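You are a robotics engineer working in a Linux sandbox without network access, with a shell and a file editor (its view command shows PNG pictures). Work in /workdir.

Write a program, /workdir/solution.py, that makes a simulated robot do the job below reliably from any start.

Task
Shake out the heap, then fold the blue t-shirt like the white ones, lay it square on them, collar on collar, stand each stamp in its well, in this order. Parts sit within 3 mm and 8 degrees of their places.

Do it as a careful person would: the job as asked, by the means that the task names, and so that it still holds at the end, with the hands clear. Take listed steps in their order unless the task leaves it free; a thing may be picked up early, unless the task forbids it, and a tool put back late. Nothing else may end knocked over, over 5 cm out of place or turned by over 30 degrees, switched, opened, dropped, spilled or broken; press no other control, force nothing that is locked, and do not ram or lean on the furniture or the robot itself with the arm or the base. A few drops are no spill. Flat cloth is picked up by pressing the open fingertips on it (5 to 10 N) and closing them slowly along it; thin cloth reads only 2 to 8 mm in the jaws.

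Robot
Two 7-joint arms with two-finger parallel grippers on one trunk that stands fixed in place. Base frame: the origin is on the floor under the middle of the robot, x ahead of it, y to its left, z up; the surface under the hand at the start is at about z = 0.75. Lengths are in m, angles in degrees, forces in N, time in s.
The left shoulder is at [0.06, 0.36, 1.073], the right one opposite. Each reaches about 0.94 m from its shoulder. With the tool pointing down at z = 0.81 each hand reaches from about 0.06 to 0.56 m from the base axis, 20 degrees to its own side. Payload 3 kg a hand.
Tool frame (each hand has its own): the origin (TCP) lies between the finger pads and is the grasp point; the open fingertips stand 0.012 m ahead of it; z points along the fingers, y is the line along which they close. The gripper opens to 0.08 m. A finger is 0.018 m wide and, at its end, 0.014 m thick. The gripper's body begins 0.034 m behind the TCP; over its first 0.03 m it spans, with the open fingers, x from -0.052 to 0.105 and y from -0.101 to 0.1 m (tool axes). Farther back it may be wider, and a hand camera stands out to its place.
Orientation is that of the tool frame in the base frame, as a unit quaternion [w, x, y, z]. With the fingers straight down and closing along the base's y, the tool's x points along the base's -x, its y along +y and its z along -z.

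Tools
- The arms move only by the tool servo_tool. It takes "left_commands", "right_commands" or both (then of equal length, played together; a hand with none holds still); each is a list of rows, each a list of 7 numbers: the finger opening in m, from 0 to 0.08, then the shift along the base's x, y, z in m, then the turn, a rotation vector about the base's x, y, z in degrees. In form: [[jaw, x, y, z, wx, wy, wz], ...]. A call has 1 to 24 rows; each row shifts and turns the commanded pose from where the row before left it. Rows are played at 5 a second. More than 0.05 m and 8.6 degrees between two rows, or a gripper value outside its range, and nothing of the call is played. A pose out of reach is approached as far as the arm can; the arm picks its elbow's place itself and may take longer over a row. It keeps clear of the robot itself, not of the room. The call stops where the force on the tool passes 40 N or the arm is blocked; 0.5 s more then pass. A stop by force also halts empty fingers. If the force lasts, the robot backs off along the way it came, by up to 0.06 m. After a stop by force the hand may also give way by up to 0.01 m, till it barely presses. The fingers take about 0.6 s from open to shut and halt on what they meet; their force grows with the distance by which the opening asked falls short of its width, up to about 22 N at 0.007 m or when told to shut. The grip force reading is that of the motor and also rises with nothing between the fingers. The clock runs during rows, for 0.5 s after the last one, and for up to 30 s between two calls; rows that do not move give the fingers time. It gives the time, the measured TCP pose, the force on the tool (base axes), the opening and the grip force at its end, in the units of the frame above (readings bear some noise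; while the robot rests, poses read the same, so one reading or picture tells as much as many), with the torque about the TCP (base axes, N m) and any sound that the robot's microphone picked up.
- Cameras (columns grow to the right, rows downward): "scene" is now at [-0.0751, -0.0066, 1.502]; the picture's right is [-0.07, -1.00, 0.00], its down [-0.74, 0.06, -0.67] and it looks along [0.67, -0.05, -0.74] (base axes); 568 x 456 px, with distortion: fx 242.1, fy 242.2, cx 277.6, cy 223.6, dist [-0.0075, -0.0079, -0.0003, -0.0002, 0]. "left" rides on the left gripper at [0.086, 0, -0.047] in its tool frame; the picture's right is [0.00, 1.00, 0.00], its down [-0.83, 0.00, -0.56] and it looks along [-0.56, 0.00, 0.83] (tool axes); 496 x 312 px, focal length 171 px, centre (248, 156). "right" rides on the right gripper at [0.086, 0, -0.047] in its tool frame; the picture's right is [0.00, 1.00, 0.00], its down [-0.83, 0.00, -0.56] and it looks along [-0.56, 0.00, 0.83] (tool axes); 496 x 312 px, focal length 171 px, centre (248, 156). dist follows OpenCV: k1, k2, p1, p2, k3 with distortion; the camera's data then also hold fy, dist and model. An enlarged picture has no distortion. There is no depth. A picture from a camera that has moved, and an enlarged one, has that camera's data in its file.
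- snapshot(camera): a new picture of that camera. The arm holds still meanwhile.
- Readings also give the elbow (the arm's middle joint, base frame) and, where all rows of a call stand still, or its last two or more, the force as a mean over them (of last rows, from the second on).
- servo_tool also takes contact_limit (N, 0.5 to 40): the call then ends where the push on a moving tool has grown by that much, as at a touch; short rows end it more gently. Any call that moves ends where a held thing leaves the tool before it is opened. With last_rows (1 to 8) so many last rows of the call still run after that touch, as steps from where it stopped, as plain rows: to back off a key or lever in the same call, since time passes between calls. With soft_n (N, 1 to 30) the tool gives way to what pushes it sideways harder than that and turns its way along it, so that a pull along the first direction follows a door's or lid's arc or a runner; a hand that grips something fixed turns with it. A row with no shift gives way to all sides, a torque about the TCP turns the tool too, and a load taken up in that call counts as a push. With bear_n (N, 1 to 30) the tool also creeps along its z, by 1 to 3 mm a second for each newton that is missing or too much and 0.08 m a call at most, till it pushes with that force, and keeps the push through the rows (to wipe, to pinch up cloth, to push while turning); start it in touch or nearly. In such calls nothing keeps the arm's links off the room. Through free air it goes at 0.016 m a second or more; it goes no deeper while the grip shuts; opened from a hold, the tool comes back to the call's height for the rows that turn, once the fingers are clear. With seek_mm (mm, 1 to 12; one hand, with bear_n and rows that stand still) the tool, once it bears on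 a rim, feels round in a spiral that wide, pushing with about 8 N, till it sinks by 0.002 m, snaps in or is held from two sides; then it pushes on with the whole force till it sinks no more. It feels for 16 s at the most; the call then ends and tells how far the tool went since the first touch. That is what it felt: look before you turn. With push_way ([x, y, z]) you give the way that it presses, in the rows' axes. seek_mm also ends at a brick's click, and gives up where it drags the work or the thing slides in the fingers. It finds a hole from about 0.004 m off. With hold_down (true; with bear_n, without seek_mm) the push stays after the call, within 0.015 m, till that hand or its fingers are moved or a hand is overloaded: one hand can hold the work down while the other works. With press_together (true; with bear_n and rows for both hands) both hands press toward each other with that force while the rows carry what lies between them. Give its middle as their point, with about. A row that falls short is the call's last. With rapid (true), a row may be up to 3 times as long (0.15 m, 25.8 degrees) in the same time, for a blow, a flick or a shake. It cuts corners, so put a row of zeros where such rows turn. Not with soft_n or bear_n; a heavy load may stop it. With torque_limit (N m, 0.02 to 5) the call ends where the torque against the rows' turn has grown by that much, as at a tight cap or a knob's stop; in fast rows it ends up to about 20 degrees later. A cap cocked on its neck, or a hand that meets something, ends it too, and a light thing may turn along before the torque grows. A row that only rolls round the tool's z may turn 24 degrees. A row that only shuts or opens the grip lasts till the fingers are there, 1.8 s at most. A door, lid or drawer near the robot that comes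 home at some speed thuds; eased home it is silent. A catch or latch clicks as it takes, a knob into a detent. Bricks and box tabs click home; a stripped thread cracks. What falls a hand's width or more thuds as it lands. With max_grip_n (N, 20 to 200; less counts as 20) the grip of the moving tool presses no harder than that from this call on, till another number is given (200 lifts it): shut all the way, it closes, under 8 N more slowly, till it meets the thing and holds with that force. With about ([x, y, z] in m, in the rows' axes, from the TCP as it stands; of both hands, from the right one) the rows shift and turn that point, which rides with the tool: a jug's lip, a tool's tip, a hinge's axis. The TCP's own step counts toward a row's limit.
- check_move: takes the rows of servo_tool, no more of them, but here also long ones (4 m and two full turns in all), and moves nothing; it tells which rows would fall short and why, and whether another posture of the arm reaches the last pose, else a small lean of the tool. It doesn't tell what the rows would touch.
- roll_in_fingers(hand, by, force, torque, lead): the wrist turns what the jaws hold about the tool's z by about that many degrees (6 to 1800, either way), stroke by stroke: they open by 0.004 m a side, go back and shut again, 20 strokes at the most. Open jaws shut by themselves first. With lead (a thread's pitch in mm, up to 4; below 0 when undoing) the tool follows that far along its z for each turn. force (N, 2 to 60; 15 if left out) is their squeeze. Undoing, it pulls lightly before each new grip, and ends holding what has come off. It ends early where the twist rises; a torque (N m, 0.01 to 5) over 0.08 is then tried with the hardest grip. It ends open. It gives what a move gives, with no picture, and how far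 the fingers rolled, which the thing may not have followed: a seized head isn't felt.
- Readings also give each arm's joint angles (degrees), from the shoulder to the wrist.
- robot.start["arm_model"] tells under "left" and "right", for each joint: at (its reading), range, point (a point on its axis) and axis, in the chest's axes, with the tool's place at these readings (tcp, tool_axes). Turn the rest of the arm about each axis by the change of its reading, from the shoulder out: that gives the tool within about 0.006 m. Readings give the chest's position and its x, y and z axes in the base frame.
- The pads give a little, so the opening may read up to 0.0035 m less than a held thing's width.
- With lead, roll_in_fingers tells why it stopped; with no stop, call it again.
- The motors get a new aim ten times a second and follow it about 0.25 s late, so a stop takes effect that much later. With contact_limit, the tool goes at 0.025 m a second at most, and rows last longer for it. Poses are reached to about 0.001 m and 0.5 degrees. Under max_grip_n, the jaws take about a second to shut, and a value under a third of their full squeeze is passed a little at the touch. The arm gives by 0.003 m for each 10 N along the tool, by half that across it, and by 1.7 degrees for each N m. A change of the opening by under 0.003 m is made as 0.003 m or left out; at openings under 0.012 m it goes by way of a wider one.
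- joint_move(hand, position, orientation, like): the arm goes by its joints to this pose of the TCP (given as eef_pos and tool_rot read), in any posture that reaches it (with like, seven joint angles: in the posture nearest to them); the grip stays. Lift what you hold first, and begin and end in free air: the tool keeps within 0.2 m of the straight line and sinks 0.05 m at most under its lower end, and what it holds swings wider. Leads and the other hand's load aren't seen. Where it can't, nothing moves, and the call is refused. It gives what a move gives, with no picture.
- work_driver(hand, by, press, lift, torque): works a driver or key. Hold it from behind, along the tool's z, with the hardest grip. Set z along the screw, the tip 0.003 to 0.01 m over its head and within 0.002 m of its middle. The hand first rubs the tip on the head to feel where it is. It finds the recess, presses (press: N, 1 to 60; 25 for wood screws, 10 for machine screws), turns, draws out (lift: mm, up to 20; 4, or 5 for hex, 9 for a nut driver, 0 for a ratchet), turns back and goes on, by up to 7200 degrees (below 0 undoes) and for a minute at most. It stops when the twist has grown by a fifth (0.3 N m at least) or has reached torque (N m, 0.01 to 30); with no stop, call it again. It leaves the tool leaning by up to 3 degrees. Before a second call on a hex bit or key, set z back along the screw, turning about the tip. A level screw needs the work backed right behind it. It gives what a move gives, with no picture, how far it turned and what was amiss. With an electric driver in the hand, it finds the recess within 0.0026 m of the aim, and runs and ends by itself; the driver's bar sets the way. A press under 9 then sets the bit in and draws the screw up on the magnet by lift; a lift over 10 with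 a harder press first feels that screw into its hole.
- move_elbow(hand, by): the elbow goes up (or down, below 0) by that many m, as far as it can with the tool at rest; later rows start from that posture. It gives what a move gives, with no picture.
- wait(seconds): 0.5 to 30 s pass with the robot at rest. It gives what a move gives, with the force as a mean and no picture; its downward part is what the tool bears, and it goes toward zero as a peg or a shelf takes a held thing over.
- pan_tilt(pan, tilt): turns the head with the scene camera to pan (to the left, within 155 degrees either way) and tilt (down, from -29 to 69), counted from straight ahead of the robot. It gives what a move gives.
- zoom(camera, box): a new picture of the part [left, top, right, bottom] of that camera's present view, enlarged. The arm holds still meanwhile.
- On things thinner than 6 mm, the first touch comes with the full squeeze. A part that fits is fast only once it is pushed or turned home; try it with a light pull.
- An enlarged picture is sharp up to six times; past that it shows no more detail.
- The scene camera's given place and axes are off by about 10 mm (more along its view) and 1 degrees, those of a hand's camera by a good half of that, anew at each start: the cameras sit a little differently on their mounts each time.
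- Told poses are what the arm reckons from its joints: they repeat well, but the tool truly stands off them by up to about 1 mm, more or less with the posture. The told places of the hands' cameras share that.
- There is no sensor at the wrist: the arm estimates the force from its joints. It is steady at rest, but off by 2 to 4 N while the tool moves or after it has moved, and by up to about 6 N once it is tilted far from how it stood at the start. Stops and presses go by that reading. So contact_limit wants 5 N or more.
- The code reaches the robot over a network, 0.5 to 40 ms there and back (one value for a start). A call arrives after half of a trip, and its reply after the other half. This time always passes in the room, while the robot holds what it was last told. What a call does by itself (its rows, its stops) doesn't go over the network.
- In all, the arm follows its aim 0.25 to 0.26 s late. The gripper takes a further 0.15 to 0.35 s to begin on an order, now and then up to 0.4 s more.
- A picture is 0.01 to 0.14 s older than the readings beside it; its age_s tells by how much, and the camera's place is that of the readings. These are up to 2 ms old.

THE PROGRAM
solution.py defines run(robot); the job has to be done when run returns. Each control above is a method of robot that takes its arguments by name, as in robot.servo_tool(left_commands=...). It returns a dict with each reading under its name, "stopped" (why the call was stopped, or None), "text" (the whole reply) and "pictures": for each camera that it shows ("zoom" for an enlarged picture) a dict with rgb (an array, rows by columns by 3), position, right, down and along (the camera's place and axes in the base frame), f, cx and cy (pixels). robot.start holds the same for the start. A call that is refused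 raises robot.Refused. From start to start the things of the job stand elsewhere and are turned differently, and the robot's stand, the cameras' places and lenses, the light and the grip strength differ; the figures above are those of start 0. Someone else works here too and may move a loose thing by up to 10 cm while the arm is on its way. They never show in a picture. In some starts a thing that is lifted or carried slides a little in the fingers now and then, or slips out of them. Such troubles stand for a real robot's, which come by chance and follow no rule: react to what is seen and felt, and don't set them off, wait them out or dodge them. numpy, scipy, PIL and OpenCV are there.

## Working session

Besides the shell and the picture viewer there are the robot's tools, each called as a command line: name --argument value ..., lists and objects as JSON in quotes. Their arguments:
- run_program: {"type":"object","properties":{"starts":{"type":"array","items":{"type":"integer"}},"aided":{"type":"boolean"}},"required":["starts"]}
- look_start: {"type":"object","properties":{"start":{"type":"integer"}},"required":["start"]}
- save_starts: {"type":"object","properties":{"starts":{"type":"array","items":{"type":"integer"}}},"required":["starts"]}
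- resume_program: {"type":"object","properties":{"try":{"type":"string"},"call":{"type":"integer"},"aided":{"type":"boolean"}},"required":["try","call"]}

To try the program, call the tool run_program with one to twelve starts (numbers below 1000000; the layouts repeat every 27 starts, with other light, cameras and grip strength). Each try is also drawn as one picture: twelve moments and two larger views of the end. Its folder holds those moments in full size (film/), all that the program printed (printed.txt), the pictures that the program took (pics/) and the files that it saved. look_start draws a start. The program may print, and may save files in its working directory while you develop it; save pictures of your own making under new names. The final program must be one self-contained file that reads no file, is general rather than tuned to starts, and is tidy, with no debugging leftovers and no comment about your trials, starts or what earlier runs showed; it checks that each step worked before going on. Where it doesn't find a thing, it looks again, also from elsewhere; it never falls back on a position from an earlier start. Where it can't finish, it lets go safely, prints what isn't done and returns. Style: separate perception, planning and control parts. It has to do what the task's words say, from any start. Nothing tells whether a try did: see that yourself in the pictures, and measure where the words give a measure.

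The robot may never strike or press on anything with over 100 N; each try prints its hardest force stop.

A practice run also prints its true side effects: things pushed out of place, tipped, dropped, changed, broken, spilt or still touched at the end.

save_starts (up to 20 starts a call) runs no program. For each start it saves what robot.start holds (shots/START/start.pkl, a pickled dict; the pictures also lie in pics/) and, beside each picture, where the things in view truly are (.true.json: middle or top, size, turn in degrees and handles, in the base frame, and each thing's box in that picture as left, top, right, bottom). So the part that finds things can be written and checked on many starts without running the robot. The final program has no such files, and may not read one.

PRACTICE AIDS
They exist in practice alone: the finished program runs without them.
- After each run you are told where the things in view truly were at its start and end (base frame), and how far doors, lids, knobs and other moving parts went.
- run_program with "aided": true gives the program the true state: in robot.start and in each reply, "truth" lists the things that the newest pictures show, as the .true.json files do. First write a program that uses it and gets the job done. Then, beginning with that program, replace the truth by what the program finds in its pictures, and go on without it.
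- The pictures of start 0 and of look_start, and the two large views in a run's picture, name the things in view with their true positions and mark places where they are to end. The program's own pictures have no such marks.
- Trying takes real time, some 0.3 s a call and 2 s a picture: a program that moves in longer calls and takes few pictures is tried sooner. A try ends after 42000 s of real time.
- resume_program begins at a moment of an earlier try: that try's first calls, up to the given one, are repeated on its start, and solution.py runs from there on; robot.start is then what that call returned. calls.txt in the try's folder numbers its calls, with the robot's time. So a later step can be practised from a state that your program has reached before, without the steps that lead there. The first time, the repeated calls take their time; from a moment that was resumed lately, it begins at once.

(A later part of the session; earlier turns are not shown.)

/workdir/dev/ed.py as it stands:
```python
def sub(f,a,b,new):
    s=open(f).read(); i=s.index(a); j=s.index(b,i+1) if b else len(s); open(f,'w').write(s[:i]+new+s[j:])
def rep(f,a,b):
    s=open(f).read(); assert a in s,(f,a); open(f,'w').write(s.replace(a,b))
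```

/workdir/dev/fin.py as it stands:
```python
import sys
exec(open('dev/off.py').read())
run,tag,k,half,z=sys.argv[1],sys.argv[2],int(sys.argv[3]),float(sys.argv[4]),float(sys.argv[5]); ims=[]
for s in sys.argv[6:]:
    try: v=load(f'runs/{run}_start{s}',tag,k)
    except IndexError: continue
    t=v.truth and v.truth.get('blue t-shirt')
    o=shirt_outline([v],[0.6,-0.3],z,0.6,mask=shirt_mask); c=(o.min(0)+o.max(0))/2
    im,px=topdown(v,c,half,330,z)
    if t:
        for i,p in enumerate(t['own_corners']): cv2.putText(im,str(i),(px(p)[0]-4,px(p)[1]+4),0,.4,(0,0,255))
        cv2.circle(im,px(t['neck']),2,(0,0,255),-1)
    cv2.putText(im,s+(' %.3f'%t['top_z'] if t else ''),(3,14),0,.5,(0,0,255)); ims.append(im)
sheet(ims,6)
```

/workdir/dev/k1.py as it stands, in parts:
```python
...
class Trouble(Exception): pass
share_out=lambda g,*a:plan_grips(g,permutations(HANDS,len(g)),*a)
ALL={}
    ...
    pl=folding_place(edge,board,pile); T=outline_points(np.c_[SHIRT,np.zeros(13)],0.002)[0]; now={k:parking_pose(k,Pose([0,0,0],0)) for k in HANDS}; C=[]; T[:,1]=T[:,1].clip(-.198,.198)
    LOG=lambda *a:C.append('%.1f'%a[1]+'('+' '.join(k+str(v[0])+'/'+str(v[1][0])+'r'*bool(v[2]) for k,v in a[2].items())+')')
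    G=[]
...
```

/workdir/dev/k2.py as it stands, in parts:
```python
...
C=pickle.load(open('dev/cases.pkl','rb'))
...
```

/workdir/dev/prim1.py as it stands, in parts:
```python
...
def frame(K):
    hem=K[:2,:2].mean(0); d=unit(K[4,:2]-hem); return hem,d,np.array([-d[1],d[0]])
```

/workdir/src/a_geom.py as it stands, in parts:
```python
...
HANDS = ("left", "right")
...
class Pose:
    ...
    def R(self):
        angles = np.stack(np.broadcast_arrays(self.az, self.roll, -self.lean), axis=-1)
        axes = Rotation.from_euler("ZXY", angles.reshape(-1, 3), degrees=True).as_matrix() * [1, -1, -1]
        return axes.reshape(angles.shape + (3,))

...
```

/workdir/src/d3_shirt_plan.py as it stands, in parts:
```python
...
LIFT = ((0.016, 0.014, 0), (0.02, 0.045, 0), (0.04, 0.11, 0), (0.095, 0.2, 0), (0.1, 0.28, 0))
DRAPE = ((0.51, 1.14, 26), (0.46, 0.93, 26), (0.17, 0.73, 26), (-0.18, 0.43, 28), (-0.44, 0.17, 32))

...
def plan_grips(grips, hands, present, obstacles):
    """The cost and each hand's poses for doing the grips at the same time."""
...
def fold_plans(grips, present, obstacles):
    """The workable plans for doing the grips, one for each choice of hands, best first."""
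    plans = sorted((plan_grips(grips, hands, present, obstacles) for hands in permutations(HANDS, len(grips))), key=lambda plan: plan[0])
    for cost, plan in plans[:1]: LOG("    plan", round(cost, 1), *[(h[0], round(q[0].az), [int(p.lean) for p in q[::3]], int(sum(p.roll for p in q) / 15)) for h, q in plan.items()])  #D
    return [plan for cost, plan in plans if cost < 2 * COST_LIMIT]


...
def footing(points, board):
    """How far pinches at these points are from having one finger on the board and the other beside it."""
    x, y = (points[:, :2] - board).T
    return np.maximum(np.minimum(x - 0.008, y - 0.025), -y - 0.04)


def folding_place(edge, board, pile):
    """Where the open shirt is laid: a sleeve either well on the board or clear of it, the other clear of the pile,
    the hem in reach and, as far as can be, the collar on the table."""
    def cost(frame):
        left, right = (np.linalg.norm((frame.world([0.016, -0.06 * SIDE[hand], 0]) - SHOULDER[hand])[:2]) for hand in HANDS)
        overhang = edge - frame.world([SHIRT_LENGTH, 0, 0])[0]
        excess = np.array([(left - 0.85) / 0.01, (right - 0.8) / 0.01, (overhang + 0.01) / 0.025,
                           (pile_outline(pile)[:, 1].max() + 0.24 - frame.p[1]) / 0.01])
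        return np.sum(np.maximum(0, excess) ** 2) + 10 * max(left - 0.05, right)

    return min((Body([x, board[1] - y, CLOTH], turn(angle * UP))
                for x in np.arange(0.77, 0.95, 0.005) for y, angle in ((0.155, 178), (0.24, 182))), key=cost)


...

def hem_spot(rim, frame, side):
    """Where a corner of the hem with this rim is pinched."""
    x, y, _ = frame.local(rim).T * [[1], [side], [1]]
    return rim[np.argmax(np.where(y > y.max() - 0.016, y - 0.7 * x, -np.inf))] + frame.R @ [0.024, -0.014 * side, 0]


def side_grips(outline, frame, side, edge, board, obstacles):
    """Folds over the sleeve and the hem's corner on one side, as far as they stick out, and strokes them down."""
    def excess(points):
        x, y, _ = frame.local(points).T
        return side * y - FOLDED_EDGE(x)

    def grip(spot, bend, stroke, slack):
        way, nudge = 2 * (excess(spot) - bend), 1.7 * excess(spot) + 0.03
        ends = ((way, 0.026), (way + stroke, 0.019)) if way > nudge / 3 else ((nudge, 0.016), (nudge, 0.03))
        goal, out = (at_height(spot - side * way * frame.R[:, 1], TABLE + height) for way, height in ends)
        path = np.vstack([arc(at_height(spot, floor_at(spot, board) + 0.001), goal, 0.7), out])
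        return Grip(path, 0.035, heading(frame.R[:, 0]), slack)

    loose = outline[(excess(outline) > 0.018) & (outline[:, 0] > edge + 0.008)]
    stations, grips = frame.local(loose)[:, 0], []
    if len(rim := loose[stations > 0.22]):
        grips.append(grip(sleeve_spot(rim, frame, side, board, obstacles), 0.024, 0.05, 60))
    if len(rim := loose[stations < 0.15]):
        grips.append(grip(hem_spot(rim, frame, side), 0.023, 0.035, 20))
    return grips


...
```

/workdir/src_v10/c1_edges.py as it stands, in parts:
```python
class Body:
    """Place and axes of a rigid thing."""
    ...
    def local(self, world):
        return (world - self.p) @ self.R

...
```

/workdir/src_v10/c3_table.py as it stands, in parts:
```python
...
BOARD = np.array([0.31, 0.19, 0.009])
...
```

View /workdir/v/a.png

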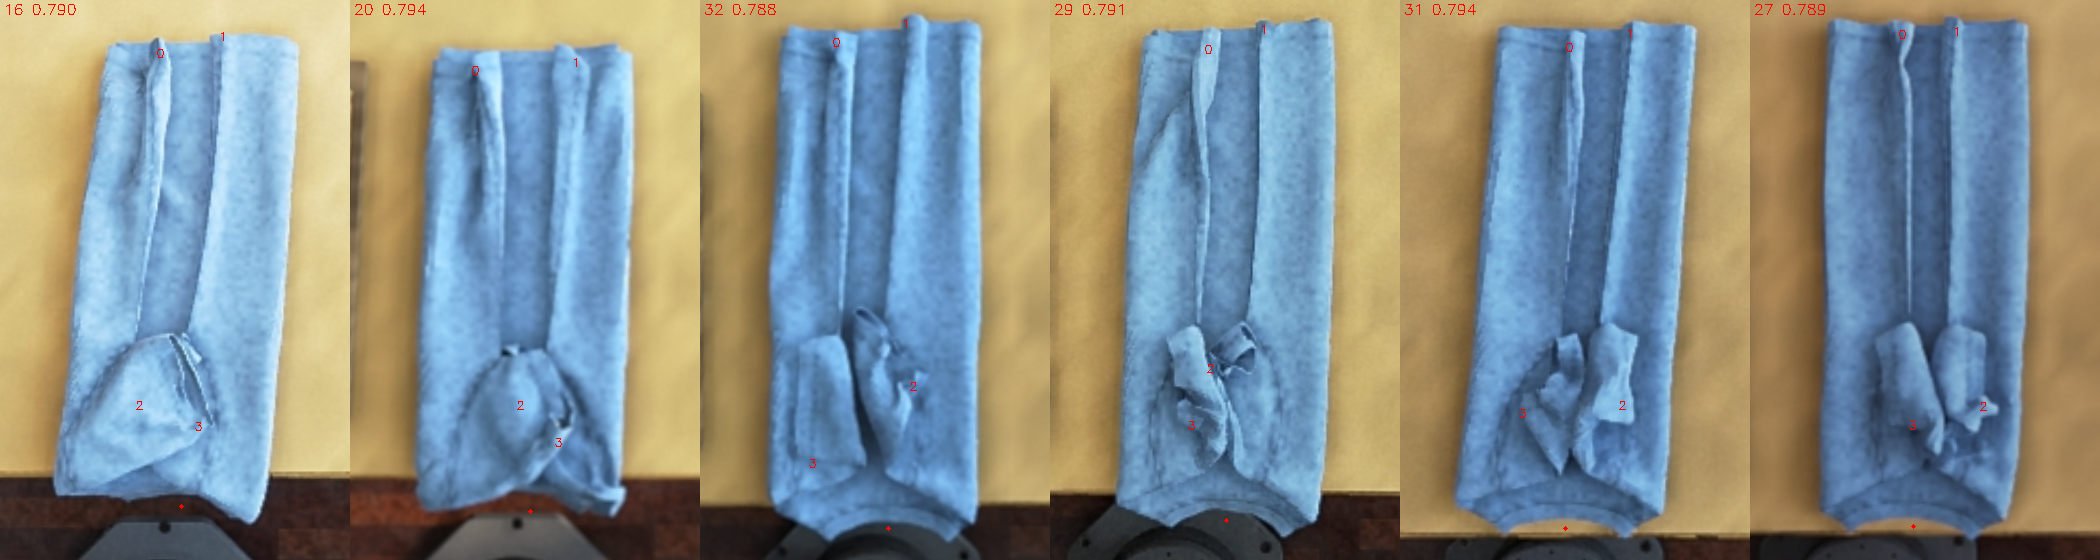

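```bash
cd /workdir; python dev/fin.py 025 fold_hem 0 .15 .765 27 30 29 32 31 36 16 20 25; cp v/a.png v/b.png; grep -h "pinched" -B0 runs/025_start30/log.txt | tail -14 | cut -c1-80; for s in 27 30 29 32 31 36 16 20 25; do echo $s $(grep -B12 "neat" runs/025_start$s/log.txt | grep "pinched\|again" | head -3 | cut -d' ' -f2-); done; sed -n '/def untidiness/,$p' src/c4_shirt.py
```

```text
--
414/3846     pinched {'l': 0.0048}
--
436/4089     pinched {'l': 0.0024}
--
464/4259     pinched {'l': 0.0032, 'r': 0.0024}
--
489/4380     pinched {'l': 0.0024, 'r': 0.0028}
--
517/4579     pinched {'l': 0.0032, 'r': 0.0056}
--
547/4781     pinched {'l': 0.0024, 'r': 0.002}
--
592/5055     pinched {'l': 0.0064, 'r': 0.0064}
27 pinched {'l': 0.0069, 'r': 0.0039} pinched {'l': 0.0048, 'r': 0.0046} pinched {'l': 0.005, 'r': 0.0073}
30 pinched {'l': 0.0028, 'r': 0.0048} pinched {'l': 0.0068, 'r': 0.0064} pinched {'l': 0.0024, 'r': 0.002}
29 pinched {'l': 0.0034, 'r': 0.0043} pinched {'l': 0.0062, 'r': 0.0061}
32 pinched {'l': 0.0029, 'r': 0.0045} pinched {'l': 0.0074, 'r': 0.0061}
31 pinched {'l': 0.0046, 'r': 0.0061} pinched {'l': 0.0057, 'r': 0.0057}
36 pinched {'l': 0.0034, 'r': 0.0046} pinched {'l': 0.0048, 'r': 0.0063}
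16 pinched {'l': 0.002, 'r': 0.002} again {'l': 0.0027, 'r': 0.0037} pinched {'l': 0.0058, 'r': 0.0034}
20 pinched {'l': 0.0032, 'r': 0.0045} pinched {'l': 0.007, 'r': 0.0055}
25 pinched {'l': 0.0045, 'r': 0.0026} pinched {'l': 0.0064, 'r': 0.0064}
def untidiness(view, outline, pile):
    """The stacked shirt's greatest flaw as a share of what is allowed: edges, size, loose ends, corners or an off middle."""
    local, spots = pile.local(outline)[:, :2], level_grid(at_height(pile.p, ON_PILE), 0.07, STEP)
    chest_mark = spots[sample((hue_within(view, 80, 168) & (view.hsv[..., 1] > 0.2)).astype(np.float32), view.pixels(spots)) > 0.5]
    if len(chest_mark) < 30:
        return np.inf
    reach = np.array([-local.min(axis=0), local.max(axis=0)])
    over = reach - [PILE_LENGTH / 2, PILE_WIDTH / 2]
    right, left = map(np.percentile, crossings(local, 0, np.linspace(-0.085, 0.075)), (72, 28))
    near = np.median(crossings(local, 1, np.linspace(-0.065, 0.065))[0])
    flaws = (np.abs(over).max() / 0.025, np.abs(over.sum(axis=0)).max() / 0.025,
             max(reach[0, 0] + near, reach[0, 1] + right, reach[1, 1] - left) / 0.015,
             -depth_inside(outline, pile_outline(pile)[:4]).min() / 0.05,
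             abs(np.median(pile.local(chest_mark)[:, 1]) - (left + right) / 2) / 0.022)
    LOG("  neat", (1000 * over).round().astype(int).tolist(), "w", round(1000 * (left - right)), np.round(flaws, 2), TRUTH.get("blue t-shirt", {}).get("top_z"))  #D
    return max(flaws)
```

View /workdir/v/b.png

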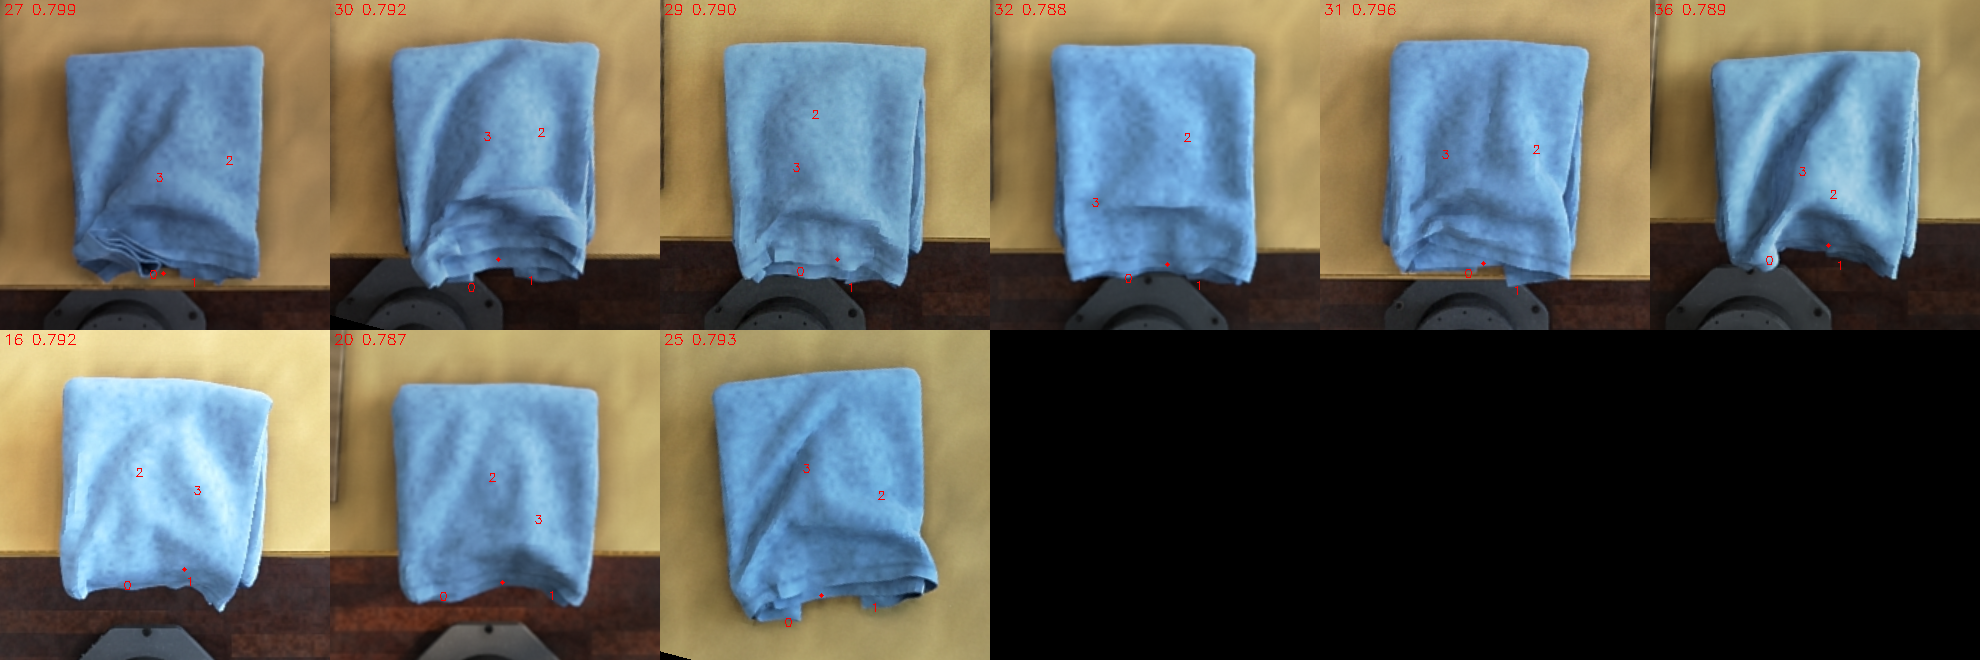

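```bash
cd /workdir; cat > /tmp/e.py <<'E'
exec(open('dev/ed.py').read())
f='src/d3_shirt_plan.py'
rep(f,'''    return np.maximum(np.minimum(x - 0.008, y - 0.025), -y - 0.04)''','''    return np.max([np.minimum(x - 0.008, y - 0.025), -y - 0.04, x - BOARD[0] - 0.02], axis=0)''')
sub(f,'def hem_spot','def side_grips','''def hem_spot(rim, frame, side, board):
    """Where a corner of the hem with this rim is pinched: near its edge, but with no finger on the board beside it."""
    x, y, _ = frame.local(rim).T * [[1], [side], [1]]
    corner = rim[np.argmax(np.where(y > y.max() - 0.016, y - 0.7 * x, -np.inf))]
    spots = corner + 0.024 * frame.R[:, 0] - np.outer(side * np.linspace(0.014, 0.032, 7), frame.R[:, 1])
    return spots[np.argmax(np.minimum(footing(spots, board), -0.005))]


''')
rep(f,'obstacles), 0.024, 0.05, 60))','obstacles), 0.0265 + 0.0025 * side, 0.05, 60))')
rep(f,'hem_spot(rim, frame, side), 0.023','hem_spot(rim, frame, side, board), 0.023')
rep(f,'DRAPE = ((0.51, 1.14, 26), (0.46, 0.93, 26), (0.17, 0.73, 26), (-0.18, 0.43, 28), (-0.44, 0.17, 32))','DRAPE = ((0.53, 1.14, 26), (0.485, 0.93, 26), (0.195, 0.73, 26), (-0.155, 0.43, 28), (-0.42, 0.17, 32))')
E
python /tmp/e.py; cat > /tmp/t.py <<'E'
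exec(open('dev/k2.py').read().split('def one')[0])
for c in C:
    if c['side']==-1:
        fr=Body(*c['fr']); G=side_grips(c['o'],fr,c['side'],c['edge'],c['board'],c['obs']); g=G[-1]
        print(c['name'],((g.path[0][:2]-c['board'])*1000).round(),round(fr.local(g.path[0])[1]*1000),round(np.linalg.norm((g.path[6]-g.path[0])[:2])*1000),end=' | ')
E
python /tmp/t.py; echo; python dev/k2.py 025/14 025/16 025/20 025/36 023/1 023/8; grep -n "def find_board" -A22 src/c3_table.py
```

```text
023/1 [388. -64.] -136 62 | 023/11 [340. -40.] -138 65 | 023/13 [ 375. -100.] -149 88 | 023/14 [309. -38.] -137 64 | 023/16 [ 310. -151.] -133 55 | 023/18 [364. -77.] -137 63 | 023/26 [372. -43.] -141 71 | 023/3 [360. -58.] -134 57 | 023/4 [ 390. -147.] -136 62 | 023/6 [347. -70.] -137 64 | 023/8 [342. -33.] -139 68 | 023/9 [317. -37.] -135 60 | 025/14 [285. -35.] -127 44 | 025/16 [ 305. -115.] -145 78 | 025/20 [301. -38.] -124 38 | 025/25 [429. -32.] -141 71 | 025/26 [372. -27.] -149 86 | 025/27 [371. -31.] -146 81 | 025/29 [343. -37.] -139 68 | 025/30 [353. -19.] -147 83 | 025/30 [353. -38.] -132 54 | 025/31 [ 374. -112.] -149 86 | 025/32 [341. -24.] -142 74 | 025/36 [311. -37.] -134 58 | 
40:def find_board(view, holder, edge):
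41-    """The corner of the dark board that is nearest to the robot on the side of the shirts."""
42-    xs, ys = np.arange(edge + 0.006, edge + 0.48, 0.002), holder.p[1] + np.arange(-0.35, 0.3, 0.002)
43-    colours = sample(view.rgb.astype(np.float32), view.pixels(np.stack(np.broadcast_arrays(xs[:, None], ys, TABLE + 0.005), axis=-1)))
44-    yellowness = np.log(np.maximum(colours[..., :2].mean(axis=-1) - colours[..., 2], 25))
45-    along, across = (np.clip(-ndimage.gaussian_filter1d(yellowness, 1.5, axis, order=1), -0.12, 0.12) for axis in (0, 1))
46-    length, width = np.round(BOARD[:2] / 0.002).astype(int)
47-    ends = sliding_window_view(along[:-length] - 0.5 * along[length:], width + 1, axis=1).mean(axis=-1)
48-    sides = sliding_window_view(across[:, :-width] - 0.5 * across[:, width:], length + 1, axis=0).mean(axis=-1)
49-    row, column = np.unravel_index(np.argmax(ends + sides), ends.shape)
50-    return np.array([xs[row], ys[column]])
51-
52-
53-def is_bare(views, point, radius):
54-    """Whether some view shows nothing but table around a point."""
55-    spots = at_height(point, TABLE) + np.vstack([np.c_[ring(16, radius * s), np.zeros(16)] for s in (0.3, 0.65, 1)])
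56-    return any(view.clear(view.pixels(spots)).all()
57-               and sample(table_mask(view).astype(np.float32), view.pixels(spots)).mean() > 0.95 for view in views)multiprocessing.pool.RemoteTraceback: 
"""
Traceback (most recent call last):
  File "/workdir/dev/k2.py", line 12, in one
    return '%-7s %2d %5.1f(%5.1f) gap %2d '%(c['name'],c['side'],K[0],min(99,K[1]),gap*1000)+' | '.join('%s %3d %s %s'%(h[0],q[0].az,[int(p.lean) for p in q[::3]],int(sum(p.roll for p in q)/15) or '') for h,q in plan.items())+'  j6 min %d '%B[:,0].min()+lag
                                                                             ~^^^
IndexError: list index out of range
"""

The above exception was the direct cause of the following exception:

Traceback (most recent call last):
  File "/workdir/dev/k2.py", line 15, in <module>
    print('\n'.join(Pool(2).map(one,sel)))
                    ~~~~~~~~~~~^^^^^^^^^
IndexError: list index out of range
```

```bash
cd /workdir; cat > /tmp/e.py <<'E'
exec(open('dev/ed.py').read())
f='src/d3_shirt_plan.py'
rep(f,'np.linspace(0.014, 0.032, 7)','np.linspace(0.014, 0.024, 6)')
rep(f,'((0.155, 178), (0.24, 182))','((0.168, 176), (0.24, 182))')
rep('dev/k2.py','min(99,K[1])','0')
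rep('dev/k1.py',"share_out=lambda g,*a:plan_grips(g,permutations(HANDS,len(g)),*a)","share_out=lambda g,*a:(0,fold_plans(g,*a)[0])")
rep('dev/k1.py',"""LOG=lambda *a:C.append('%.1f'%a[1]+'('+' '.join(k+str(v[0])+'/'+str(v[1][0])+'r'*bool(v[2]) for k,v in a[2].items())+')')""","""LOG=lambda *a:C.append('%.1f'%a[1]+'('+' '.join(v[0]+str(v[1])+'/'+str(v[2][0])+'r'*bool(v[3]) for v in a[2:])+')')""")
E
python /tmp/e.py; (python dev/k1.py 0 1 2 3 4 5 6 9 > /tmp/k1a & python dev/k1.py 13 14 15 16 17 20 21 25 > /tmp/k1b; wait); cat /tmp/k1a /tmp/k1b
```

```text
 0 e0.37 b 0.03 over -0.004 dy 0.17 0.8(l-4/28 r-4/0) 1.0(l-6/22 r-6/16) 46,36 2.4(l-49/28 r-94/-8) c0.0 spare 0.019 gap 0.040 0
 1 e0.32 b-0.02 over -0.024 dy 0.17 0.6(l-4/22 r-4/0) 0.4(l-6/16 r-6/0) 66,36 3.0(l-49/28 r-94/-8) c0.0 spare 0.014 gap 0.043 0
 2 e0.42 b 0.03 over  0.036 dy 0.17 0.9(l-19/28 r-4/0) 1.8(l-22/22 r-6/16) 8,35 2.8(l-34/28 r-79/-8) c0.0 spare 0.023 gap 0.039 0
 3 e0.37 b-0.02 over  0.021 dy 0.17 0.8(l-4/22 r-4/0) 0.4(l-22/16 r-6/0) 21,36 2.9(l-49/28 r-94/-8) c0.2 spare 0.011 gap 0.042 0
 4 e0.37 b 0.18 over -0.009 dy 0.24 1.5(l-28/28 r2/8) 1.2(r14/28 l0/0) 31,-71 2.4(l-43/28 r-88/-8) c0.1 spare 0.012 gap 0.043 0
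 5 e0.42 b 0.13 over  0.006 dy 0.17 1.2(l-19/28 r-4/0) 4.6(r24/34 l-22/16r) 36,36 4.5(l-49/28 r-94/-15) c0.0 spare 0.020 gap 0.037 0
 6 e0.42 b 0.08 over  0.011 dy 0.17 1.2(l-34/28 r-4/0) 7.1(r8/34r l-22/16r) 31,36 2.9(l-34/28 r-79/-8) c0.0 spare 0.014 gap 0.036 0
 9 e0.42 b-0.02 over  0.061 dy 0.17 0.8(l-4/28 r-4/0) 0.6(l-22/16 r-6/0) 8,32 3.8(l-34/28 r-79/-8) c0.4 spare 0.007 gap 0.040 0
13 e0.37 b 0.08 over -0.009 dy 0.17 0.8(l-4/28 r-4/0) 2.4(r24/28 l-6/8r) 51,36 2.8(l-49/28 r-94/-8) c0.0 spare 0.017 gap 0.042 0
14 e0.47 b 0.03 over  0.076 dy 0.17 1.8(l-34/28 r-4/0) 4.4(l-52/16 r8/16r) 8,31 4.4(l-34/34 r-79/-8) c0.5 spare 0.004 gap 0.037 0
15 e0.32 b 0.13 over -0.024 dy 0.17 0.4(l-19/16 r-4/0) 1.2(r8/28 l-6/0) 66,36 2.7(l86/-8 r41/28) c0.0 spare 0.023 gap 0.050 0
16 e0.47 b 0.18 over  0.051 dy 0.24 2.7(l-43/28 r2/8) 3.6(r14/28 l-16/16r) -28,-71 4.5(l-43/28 r-103/-15) c0.0 spare 0.015 gap 0.036 0
17 e0.32 b 0.03 over -0.024 dy 0.17 0.5(l-4/22 r-4/0) 0.5(l-6/16 r-6/8) 66,36 2.7(l-49/28 r-94/-8) c0.0 spare 0.020 gap 0.046 0
20 e0.47 b 0.13 over  0.051 dy 0.17 1.5(l-19/28 r-4/8) 6.7(r8/40r l-22/16r) 8,34 4.6(l-49/28 r-109/-15) c0.0 spare 0.019 gap 0.036 0
21 e0.27 b 0.03 over -0.074 dy 0.17 0.5(l-4/22 r-4/0) 0.5(l-6/16 r-6/8) 116,36 2.7(l-49/28 r-94/-8) c0.1 spare 0.009 gap 0.046 0
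25 e0.27 b-0.02 over -0.074 dy 0.17 0.6(l-4/22 r-4/0) 0.4(l-6/16 r-6/0) 116,36 3.0(l-49/28 r-94/-8) c0.0 spare 0.016 gap 0.043 0
```

```bash
cd /workdir && ls && ls src dev | head -120 && wc -l src/*.py && cat dev/build.sh && cat dev/run_all.py
```

```text
dev
pics
runs
shots
solution.py
src
src_v10
src_v6
src_v7
src_v8
src_v9
src_v9b
start0
v
dev:
b1.py
b2.py
b3.py
b4.py
b5.py
b6.py
b6t.py
bd.py
bd2.py
bench.py
build.sh
callof.py
cases.pkl
cases.py
corn.py
ctl0.py
dep.py
devhead.py
e1.py
e2.py
e3.py
e4.py
e5.py
e6.py
ed.py
fin.py
final.py
first.py
g1.py
g2.py
g3.py
g4.py
g5.py
g6.py
g7.py
g8.py
g9.py
h1.py
h2.py
holder_avg.npy
ids.py
ins.py
k1.py
k2.py
k3.py
layouts.py
lg.py
lib0.py
m.py
mk6.py
mkbench.py
mkid.py
mock.py
mock2.py
mockb.py
mont.py
mounts009.pkl
moved.py
neat.py
off.py
ov.py
ov2.py
pairs.py
plans0.pkl
plans13.pkl
prim0.py
prim1.py
rect.py
run_all.py
run_stamps.py
sq.py
sq2.py
str2.py
str3.py
str4.py
str5.py
stretch013.pkl
strip.py
var.py
w1.py

src:
a_geom.py
b_view.py
c1_edges.py
c2_stamps.py
c3_table.py
c4_shirt.py
d1_reach.py
d2_stamp_plan.py
d3_shirt_plan.py
e1_arms.py
e2_survey.py
e3_stamps.py
e4_shirt.py
f_main.py
    84 src/a_geom.py
   115 src/b_view.py
    83 src/c1_edges.py
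   237 src/c2_stamps.py
    57 src/c3_table.py
   155 src/c4_shirt.py
   140 src/d1_reach.py
    77 src/d2_stamp_plan.py
   264 src/d3_shirt_plan.py
   202 src/e1_arms.py
   134 src/e2_survey.py
   144 src/e3_stamps.py
   402 src/e4_shirt.py
    34 src/f_main.py
  2128 total
#!/bin/bash
# build.sh MAINFILE : development build with logging
cd /workdir; for f in src/[a-e]*.py dev/devhead.py "$@"; do cat $f; echo; echo; done > solution.py; python -c "exec(open('solution.py').read())"
class Late(Trouble): pass
LIMIT=[1e9]
_call=Arms.call
def call(self,name,**k):
    r=_call(self,name,**k); CLOCK[0]=self.state['time_s']; return r
Arms.call=call
def _mark(C,name,text):
    f=getattr(C,name)
    def g(*a,**k):
        r=f(*a,**k); LOG(text); return r
    setattr(C,name,g)
_mark(StampWork,'clear_the_way','CLEARED'); _mark(Unfolding,'lay_open','OPEN'); _mark(Stacking,'stack','STACKED'); _mark(StampWork,'seat_all','SEATED')
_open=Unfolding.lay_open; _cuffs=Unfolding.stretch; _sides=Folding.fold_sides
LATE=dict(open=7200,stretch=10500,fold=10500)
def lay_open(s):
    if time.time()-T0>LATE['open']: raise KeyboardInterrupt()
    return _open(s)
def stretch(s):
    r=_cuffs(s)
    if time.time()-T0>LATE['stretch']: raise KeyboardInterrupt()
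    return r
def sides(s,*a):
    if time.time()-T0>LATE['fold']: raise KeyboardInterrupt()
    return _sides(s,*a)
Unfolding.lay_open=lay_open; Unfolding.stretch=stretch; Folding.fold_sides=sides
_run=run
def run(robot):
    try: SETUP(robot); _run(robot)
    except KeyboardInterrupt: LOG('LATE')
    except Exception: LOG('CRASH',traceback.format_exc()[-900:])
def SETUP(robot): pass
```

```bash
cd /workdir && cat src/f_main.py && cat dev/final.py && cat dev/mock2.py
```

```text
def fold_shirt(table):
    """Shakes out, folds and stacks the shirt, anew if it comes out untidy."""
    unfolding, folding, stacking = Unfolding(table), Folding(table), Stacking(table)
    for _ in range(3):
        open_shirt = unfolding.lay_open()
        try:
            if stacking.stack(*folding.fold_hem(*folding.fold_sides(*open_shirt))) < 1:
                return
        except Trouble as trouble:
            LOG("TROUBLE", trouble)  #D
            unfolding.free_hands()
            stacking.return_pile()
    raise Trouble("the blue shirt does not lie neatly on the pile")


def run(robot):
    arms = Arms(robot)
    try:
        table = Table(arms, Eyes(arms))
        table.survey()
    except Trouble as trouble:
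        print(f"Not done: the whole job ({trouble}).")
        return
    stamps = StampWork(table)
    for job, steps in (("folding and stacking the shirt", (stamps.clear_the_way, lambda: fold_shirt(table))),
                       ("standing the stamps in their wells", (stamps.seat_all,))):
        try:
            for step in steps:
                step()
        except Trouble as trouble:
            print(f"Not done: {job} ({trouble}).")
            arms.let_go()
    with suppress(Trouble):
        arms.park(*HANDS)
import glob,re,os
os.chdir('/workdir')
HEAD='''"""Shakes out, folds and stacks the blue t-shirt, then stands the stamps in their wells.

The file has four parts: geometry, perception, planning and control. Lengths are in metres and angles in degrees."""
'''
parts={'b_':'Perception','d1':'Planning','e1':'Control'}; out=HEAD
for f in sorted(glob.glob('src/[a-f]*.py')):
    s=open(f).read()
    s=re.sub(r'except Trouble as trouble:\n( +LOG\("TROUBLE", trouble\)  #D)',r'except Trouble:\n\1',s)
    s=''.join(l for l in s.splitlines(True) if not l.rstrip().endswith('#D')).strip('\n')
    banner=lambda t:f'# {"-"*20} {t} {"-"*20}\n\n'
    if f[4:6]=='a_': s=s.replace('\nHANDS = ','\n'+banner('Geometry')+'HANDS = ',1)
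    elif f[4:6] in parts: s=banner(parts[f[4:6]])+s
    out+=s+'\n\n\n'
open('solution.py','w').write(out.rstrip()+'\n'); exec(compile(out,'solution.py','exec'),{})
assert not re.search(r'\b(LOG|KEEP|TRUTH|NEAR|STATE|TEXT|TRUE)\(|truth|open\(.[a-z]+\.',out)
print(len(out.splitlines()),'lines; longest',max(map(len,out.splitlines())))
import sys,os,pickle,json,time,numpy as np,cv2,inspect
sys.path.insert(0,'/workdir/dev'); from mock import Mock; from layouts import layout
src=open('/workdir/solution.py').read(); os.makedirs('/tmp/mock',exist_ok=True); os.chdir('/tmp/mock')
for sid in map(int,sys.argv[1:]):
    os.system('rm -f /tmp/mock/*'); G={}; exec(compile(src,'/workdir/solution.py','exec'),G); globals().update({k:v for k,v in G.items() if not k.startswith('__')})
    CUFF_GRIP,HEM_GRIP=np.array([[0.325,0.214],[0.017,0.143]]); b,h,p,sh=layout(sid); o=np.array(b['centre'][:2])-[0.576,0.126]; S=dict(n={},worst=[9,9,999])
    class M(Mock):
        def cam(s,c):
            pic=dict(s.start['pictures'][c])
            if c!='scene':
                w,x,y,z=s.s[c+'_tool_rot']; R=Rotation.from_quat([x,y,z,w]).as_matrix(); A=R@CAMERA_AXES
                pic.update(position=s.s[c+'_eef_pos']+R@CAMERA_IN_TOOL,right=A[:,0],down=A[:,1],along=A[:,2])
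            return pic
        def snapshot(s,camera): return dict(s.s,pictures={camera:s.cam(camera)})
        def check_move(s,**k): return dict(text='ok')
        def move_elbow(s,**k): return dict(s.s)
        def servo_tool(s,contact_limit=None,**k):
            if contact_limit==5.5:
                n=S['n']['taut']=S['n'].get('taut',0)+1; w=(0.51 if n==1 else 0.45)-(s.s['left_eef_pos'][1]-s.s['right_eef_pos'][1])
                return dict(Mock.servo_tool(s,[[0,0,w/8,0,0,0,0]]*4,[[0,0,-w/8,0,0,0,0]]*4),stopped='touch')
            return dict(Mock.servo_tool(s,**k),stopped=None)
        def zoom(s,camera,box):
            pic=s.cam(camera); H,W=pic['rgb'].shape[:2]; assert 0<=box[0]<box[2]<=W and 0<=box[1]<box[3]<=H; k=W/(box[2]-box[0])
            pic.update(f=pic['f']*k,cx=(pic['cx']-box[0])*k,cy=(pic['cy']-box[1])*k,rgb=np.full((H,W,3),(215,185,100),np.uint8)); v=View(pic,camera)
            F={f.function:f.frame.f_locals for f in inspect.stack(0)}; SS=np.array([[0.0, 0.16], [0.275, 0.152], [0.25, 0.2], [0.33, 0.236], [0.39, 0.16], [0.425, 0.06]]); SHIRT=np.vstack([SS,[[0.41,0.0]],SS[::-1]*[1,-1]]); T=np.c_[SHIRT,np.zeros(13)]; T=outline_points(T,0.004)[0]; P=None
            L,R=np.array(s.s['left_eef_pos']),np.array(s.s['right_eef_pos'])
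            def held(a,b):
                z=(T[:,:2]@[1,1j]-(a+b)/2)*abs(b-a)/(b-a); return z.real[:,None],np.maximum(z.imag*np.sign(z.imag.mean()),0)[:,None]
            if 'pick_up' in F:
                c=np.array(sh['own_corners'][2]); m=np.array(sh['centre'])
                if 'put' in S: c=S['put']; m=c+[0.1,-0.06,0]
                c[2]=m[2]=0.755; P=np.vstack([m+np.c_[ring(20,0.07,phase=heading(c-m))[3:-2],np.zeros(15)],c+0.02*unit(c-m)])
            elif 'take_lowest' in F: l=F['take_lowest']; e=unit(l['way']); n=np.cross(UP,e); P=l['start']+np.array([0.05*e,0.12*e+0.05*n,0.3*e,0.12*e-0.05*n])
            elif 'stretch' in F: a,d=held(CUFF_GRIP@[1,1j],(HEM_GRIP if S['n']['taut']==1 else CUFF_GRIP)@[1,-1j]); P=(L+R)/2-a*unit(R-L)-d*UP
            elif 'take_free_sleeve' in F: a,d=held(CUFF_GRIP@[1,1j],HEM_GRIP@[1,-1j]); P=at_height(R+[0,0.24,0],0.755)+a*[0,1,0]-d*[1,0,0]
            elif 'stack' in F or 'return_pile' in F: P=pile_outline(S['pile'])[:4]+0.015*UP
            elif 'hang_by_hem' in F: T[:,0]=np.minimum(T[:,0],0.31); P=-T+F['hang_by_hem']['self'].middle+[0.11,0,0]
            else:
                n=S['n'].get('fold',0)
                if n>=1: T[:,1]=np.minimum(T[:,1],0.09)
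                if n>=2: T[:,1]=np.maximum(T[:,1],-0.09)
                if n>=3: T[:,0]=np.maximum(T[:,0],0.21)
                P=S['place'].world(T)
            cv2.fillPoly(pic['rgb'],[np.int32(v.pixels(P))],(100,160,210)); 'inspect' in F and cv2.circle(pic['rgb'],np.int32(v.pixels(P.mean(0))).tolist(),14,(50,200,60),-1); return dict(s.s,pictures={'zoom':pic})
    def survey(t):
        t.arms.park(*HANDS); t.edge=0.375+o[0]; t.board=np.array([0.421,0.031])+o; S['pile']=t.pile=Body(at_height(p['centre'],PILE_TOP),turn(wrap(p['yaw']+90)*UP)); t.holder=Body(at_height(h['centre'],HOLDER_TOP),np.eye(3))
    Table.survey=survey; Table.find_pile=lambda t:setattr(t,'pile',S.setdefault('pile',t.pile)); StampWork.clear_the_way=StampWork.seat_all=lambda s:None
    def wrapm(C,name,after):
        f=getattr(C,name)
        def g(s,*a,**k):
            r=f(s,*a,**k); after(s,*a); return r
        setattr(C,name,g)
    wrapm(ClothHands,'fold',lambda s,*a:S['n'].update(fold=S['n'].get('fold',0)+1))
    def fp(*a,f=folding_place): S['place']=f(*a); return S['place']
    def pp(pile,side,*a,f=plan_push):
        return f(pile,side,*a)
    wrapm(Stacking,'push_pile',lambda s,*a:S.update(pile=s.table.pile))
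    G['folding_place']=fp; G['plan_push']=pp
    att=Arms.attempt
    def attempt(s,*legs,**k):
        for q in sample_legs(s.pose,legs):
            q={**s.pose,**q}; B=[arm_balls(h,q[h]) for h in HANDS]; m=[ball_gap(B[0][0],B[1][0]),min(B[0][1],B[1][1]),min(wrist_room(h,q[h]) for h in HANDS)]
            if m[0]<0.035 or m[1]<-0.002 or m[2]<-8: S.setdefault('bad',{})['/'.join(f.function for f in inspect.stack(0)[1:7] if f.function not in('run','g','<module>'))]=np.round(m,3).tolist()
        return att(s,*legs,**k)
    Arms.attempt=attempt
    m=M(sid); G['run'](m); print(sid,m.s['time_s'],m.calls,open('log.txt').read().count('STACKED'),S.get('bad',''))
```

```bash
cd /workdir && bash dev/build.sh src/f_main.py dev/run_all.py && wc -l solution.py && (time timeout 400 python dev/mock2.py 0 14 2>&1 | cut -c1-600 | tail -20); cat dev/mock.py | cut -c1-220
```

```text
2213 solution.py
0 175.3 101 1 
14 176.3 101 1 {'travel/push_pile/fetch_pile/stack': [0.858, -0.004, 6.241], 'push_pile/fetch_pile/stack/fold_shirt': [0.88, -0.005, 6.241]}
import pickle,json,sys,os,numpy as np
from scipy.spatial.transform import Rotation as Rot
class Mock:
    class Refused(Exception): pass
    def __init__(s,sid):
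        s.start=pickle.load(open(f'/workdir/shots/{sid}/start.pkl','rb'))
        s.start['truth']=json.load(open(f'/workdir/shots/{sid}/pics/000_scene.true.json'))['things']
        s.s=dict(s.start); s.calls=0
    def servo_tool(s,left_commands=None,right_commands=None,rapid=False,**k):
        s.calls+=1; m=3 if rapid else 1
        for h,rows in(('left',left_commands),('right',right_commands)):
            if rows is None: continue
            assert 1<=len(rows)<=24; n=len(rows)
            for r in rows:
                assert 0<=r[0]<=0.08 and np.linalg.norm(r[1:4])<=0.05*m and np.linalg.norm(r[4:])<=8.6*m,r
                s.s[h+'_eef_pos']=list(np.round(np.array(s.s[h+'_eef_pos'])+r[1:4],5).tolist()); w,x,y,z=s.s[h+'_tool_rot']
                q=(Rot.from_rotvec(np.radians(r[4:]))*Rot.from_quat([x,y,z,w])).as_quat(); s.s[h+'_tool_rot']=[q[3],*q[:3]]; s.s[h+'_width']=max(r[0],0.004)
        s.s['time_s']=round(s.s['time_s']+0.5+0.2*n,1); return dict(s.s,pictures={})
    def snapshot(s,camera): return dict(s.s,pictures={camera:s.start['pictures'][camera]})
    def zoom(s,camera,box):
        H,W=s.start['pictures'][camera]['rgb'].shape[:2]
        return dict(s.s,pictures={'zoom':s.start['pictures'][camera]})
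    def wait(s,seconds): return dict(s.s)
    def pan_tilt(s,pan,tilt): return dict(s.s)
if __name__=='__main__':
    src=open('/workdir/solution.py').read(); os.makedirs('/tmp/mock',exist_ok=True); os.chdir('/tmp/mock')
    for sid in sys.argv[1:]:
        os.system('rm -f /tmp/mock/*'); G={}; exec(compile(src,'/workdir/solution.py','exec'),G); m=Mock(int(sid)); G['run'](m); print(sid,'ok',m.s['time_s'],m.calls)
real	0m23.124s
user	0m23.112s
sys	0m0.470s
```

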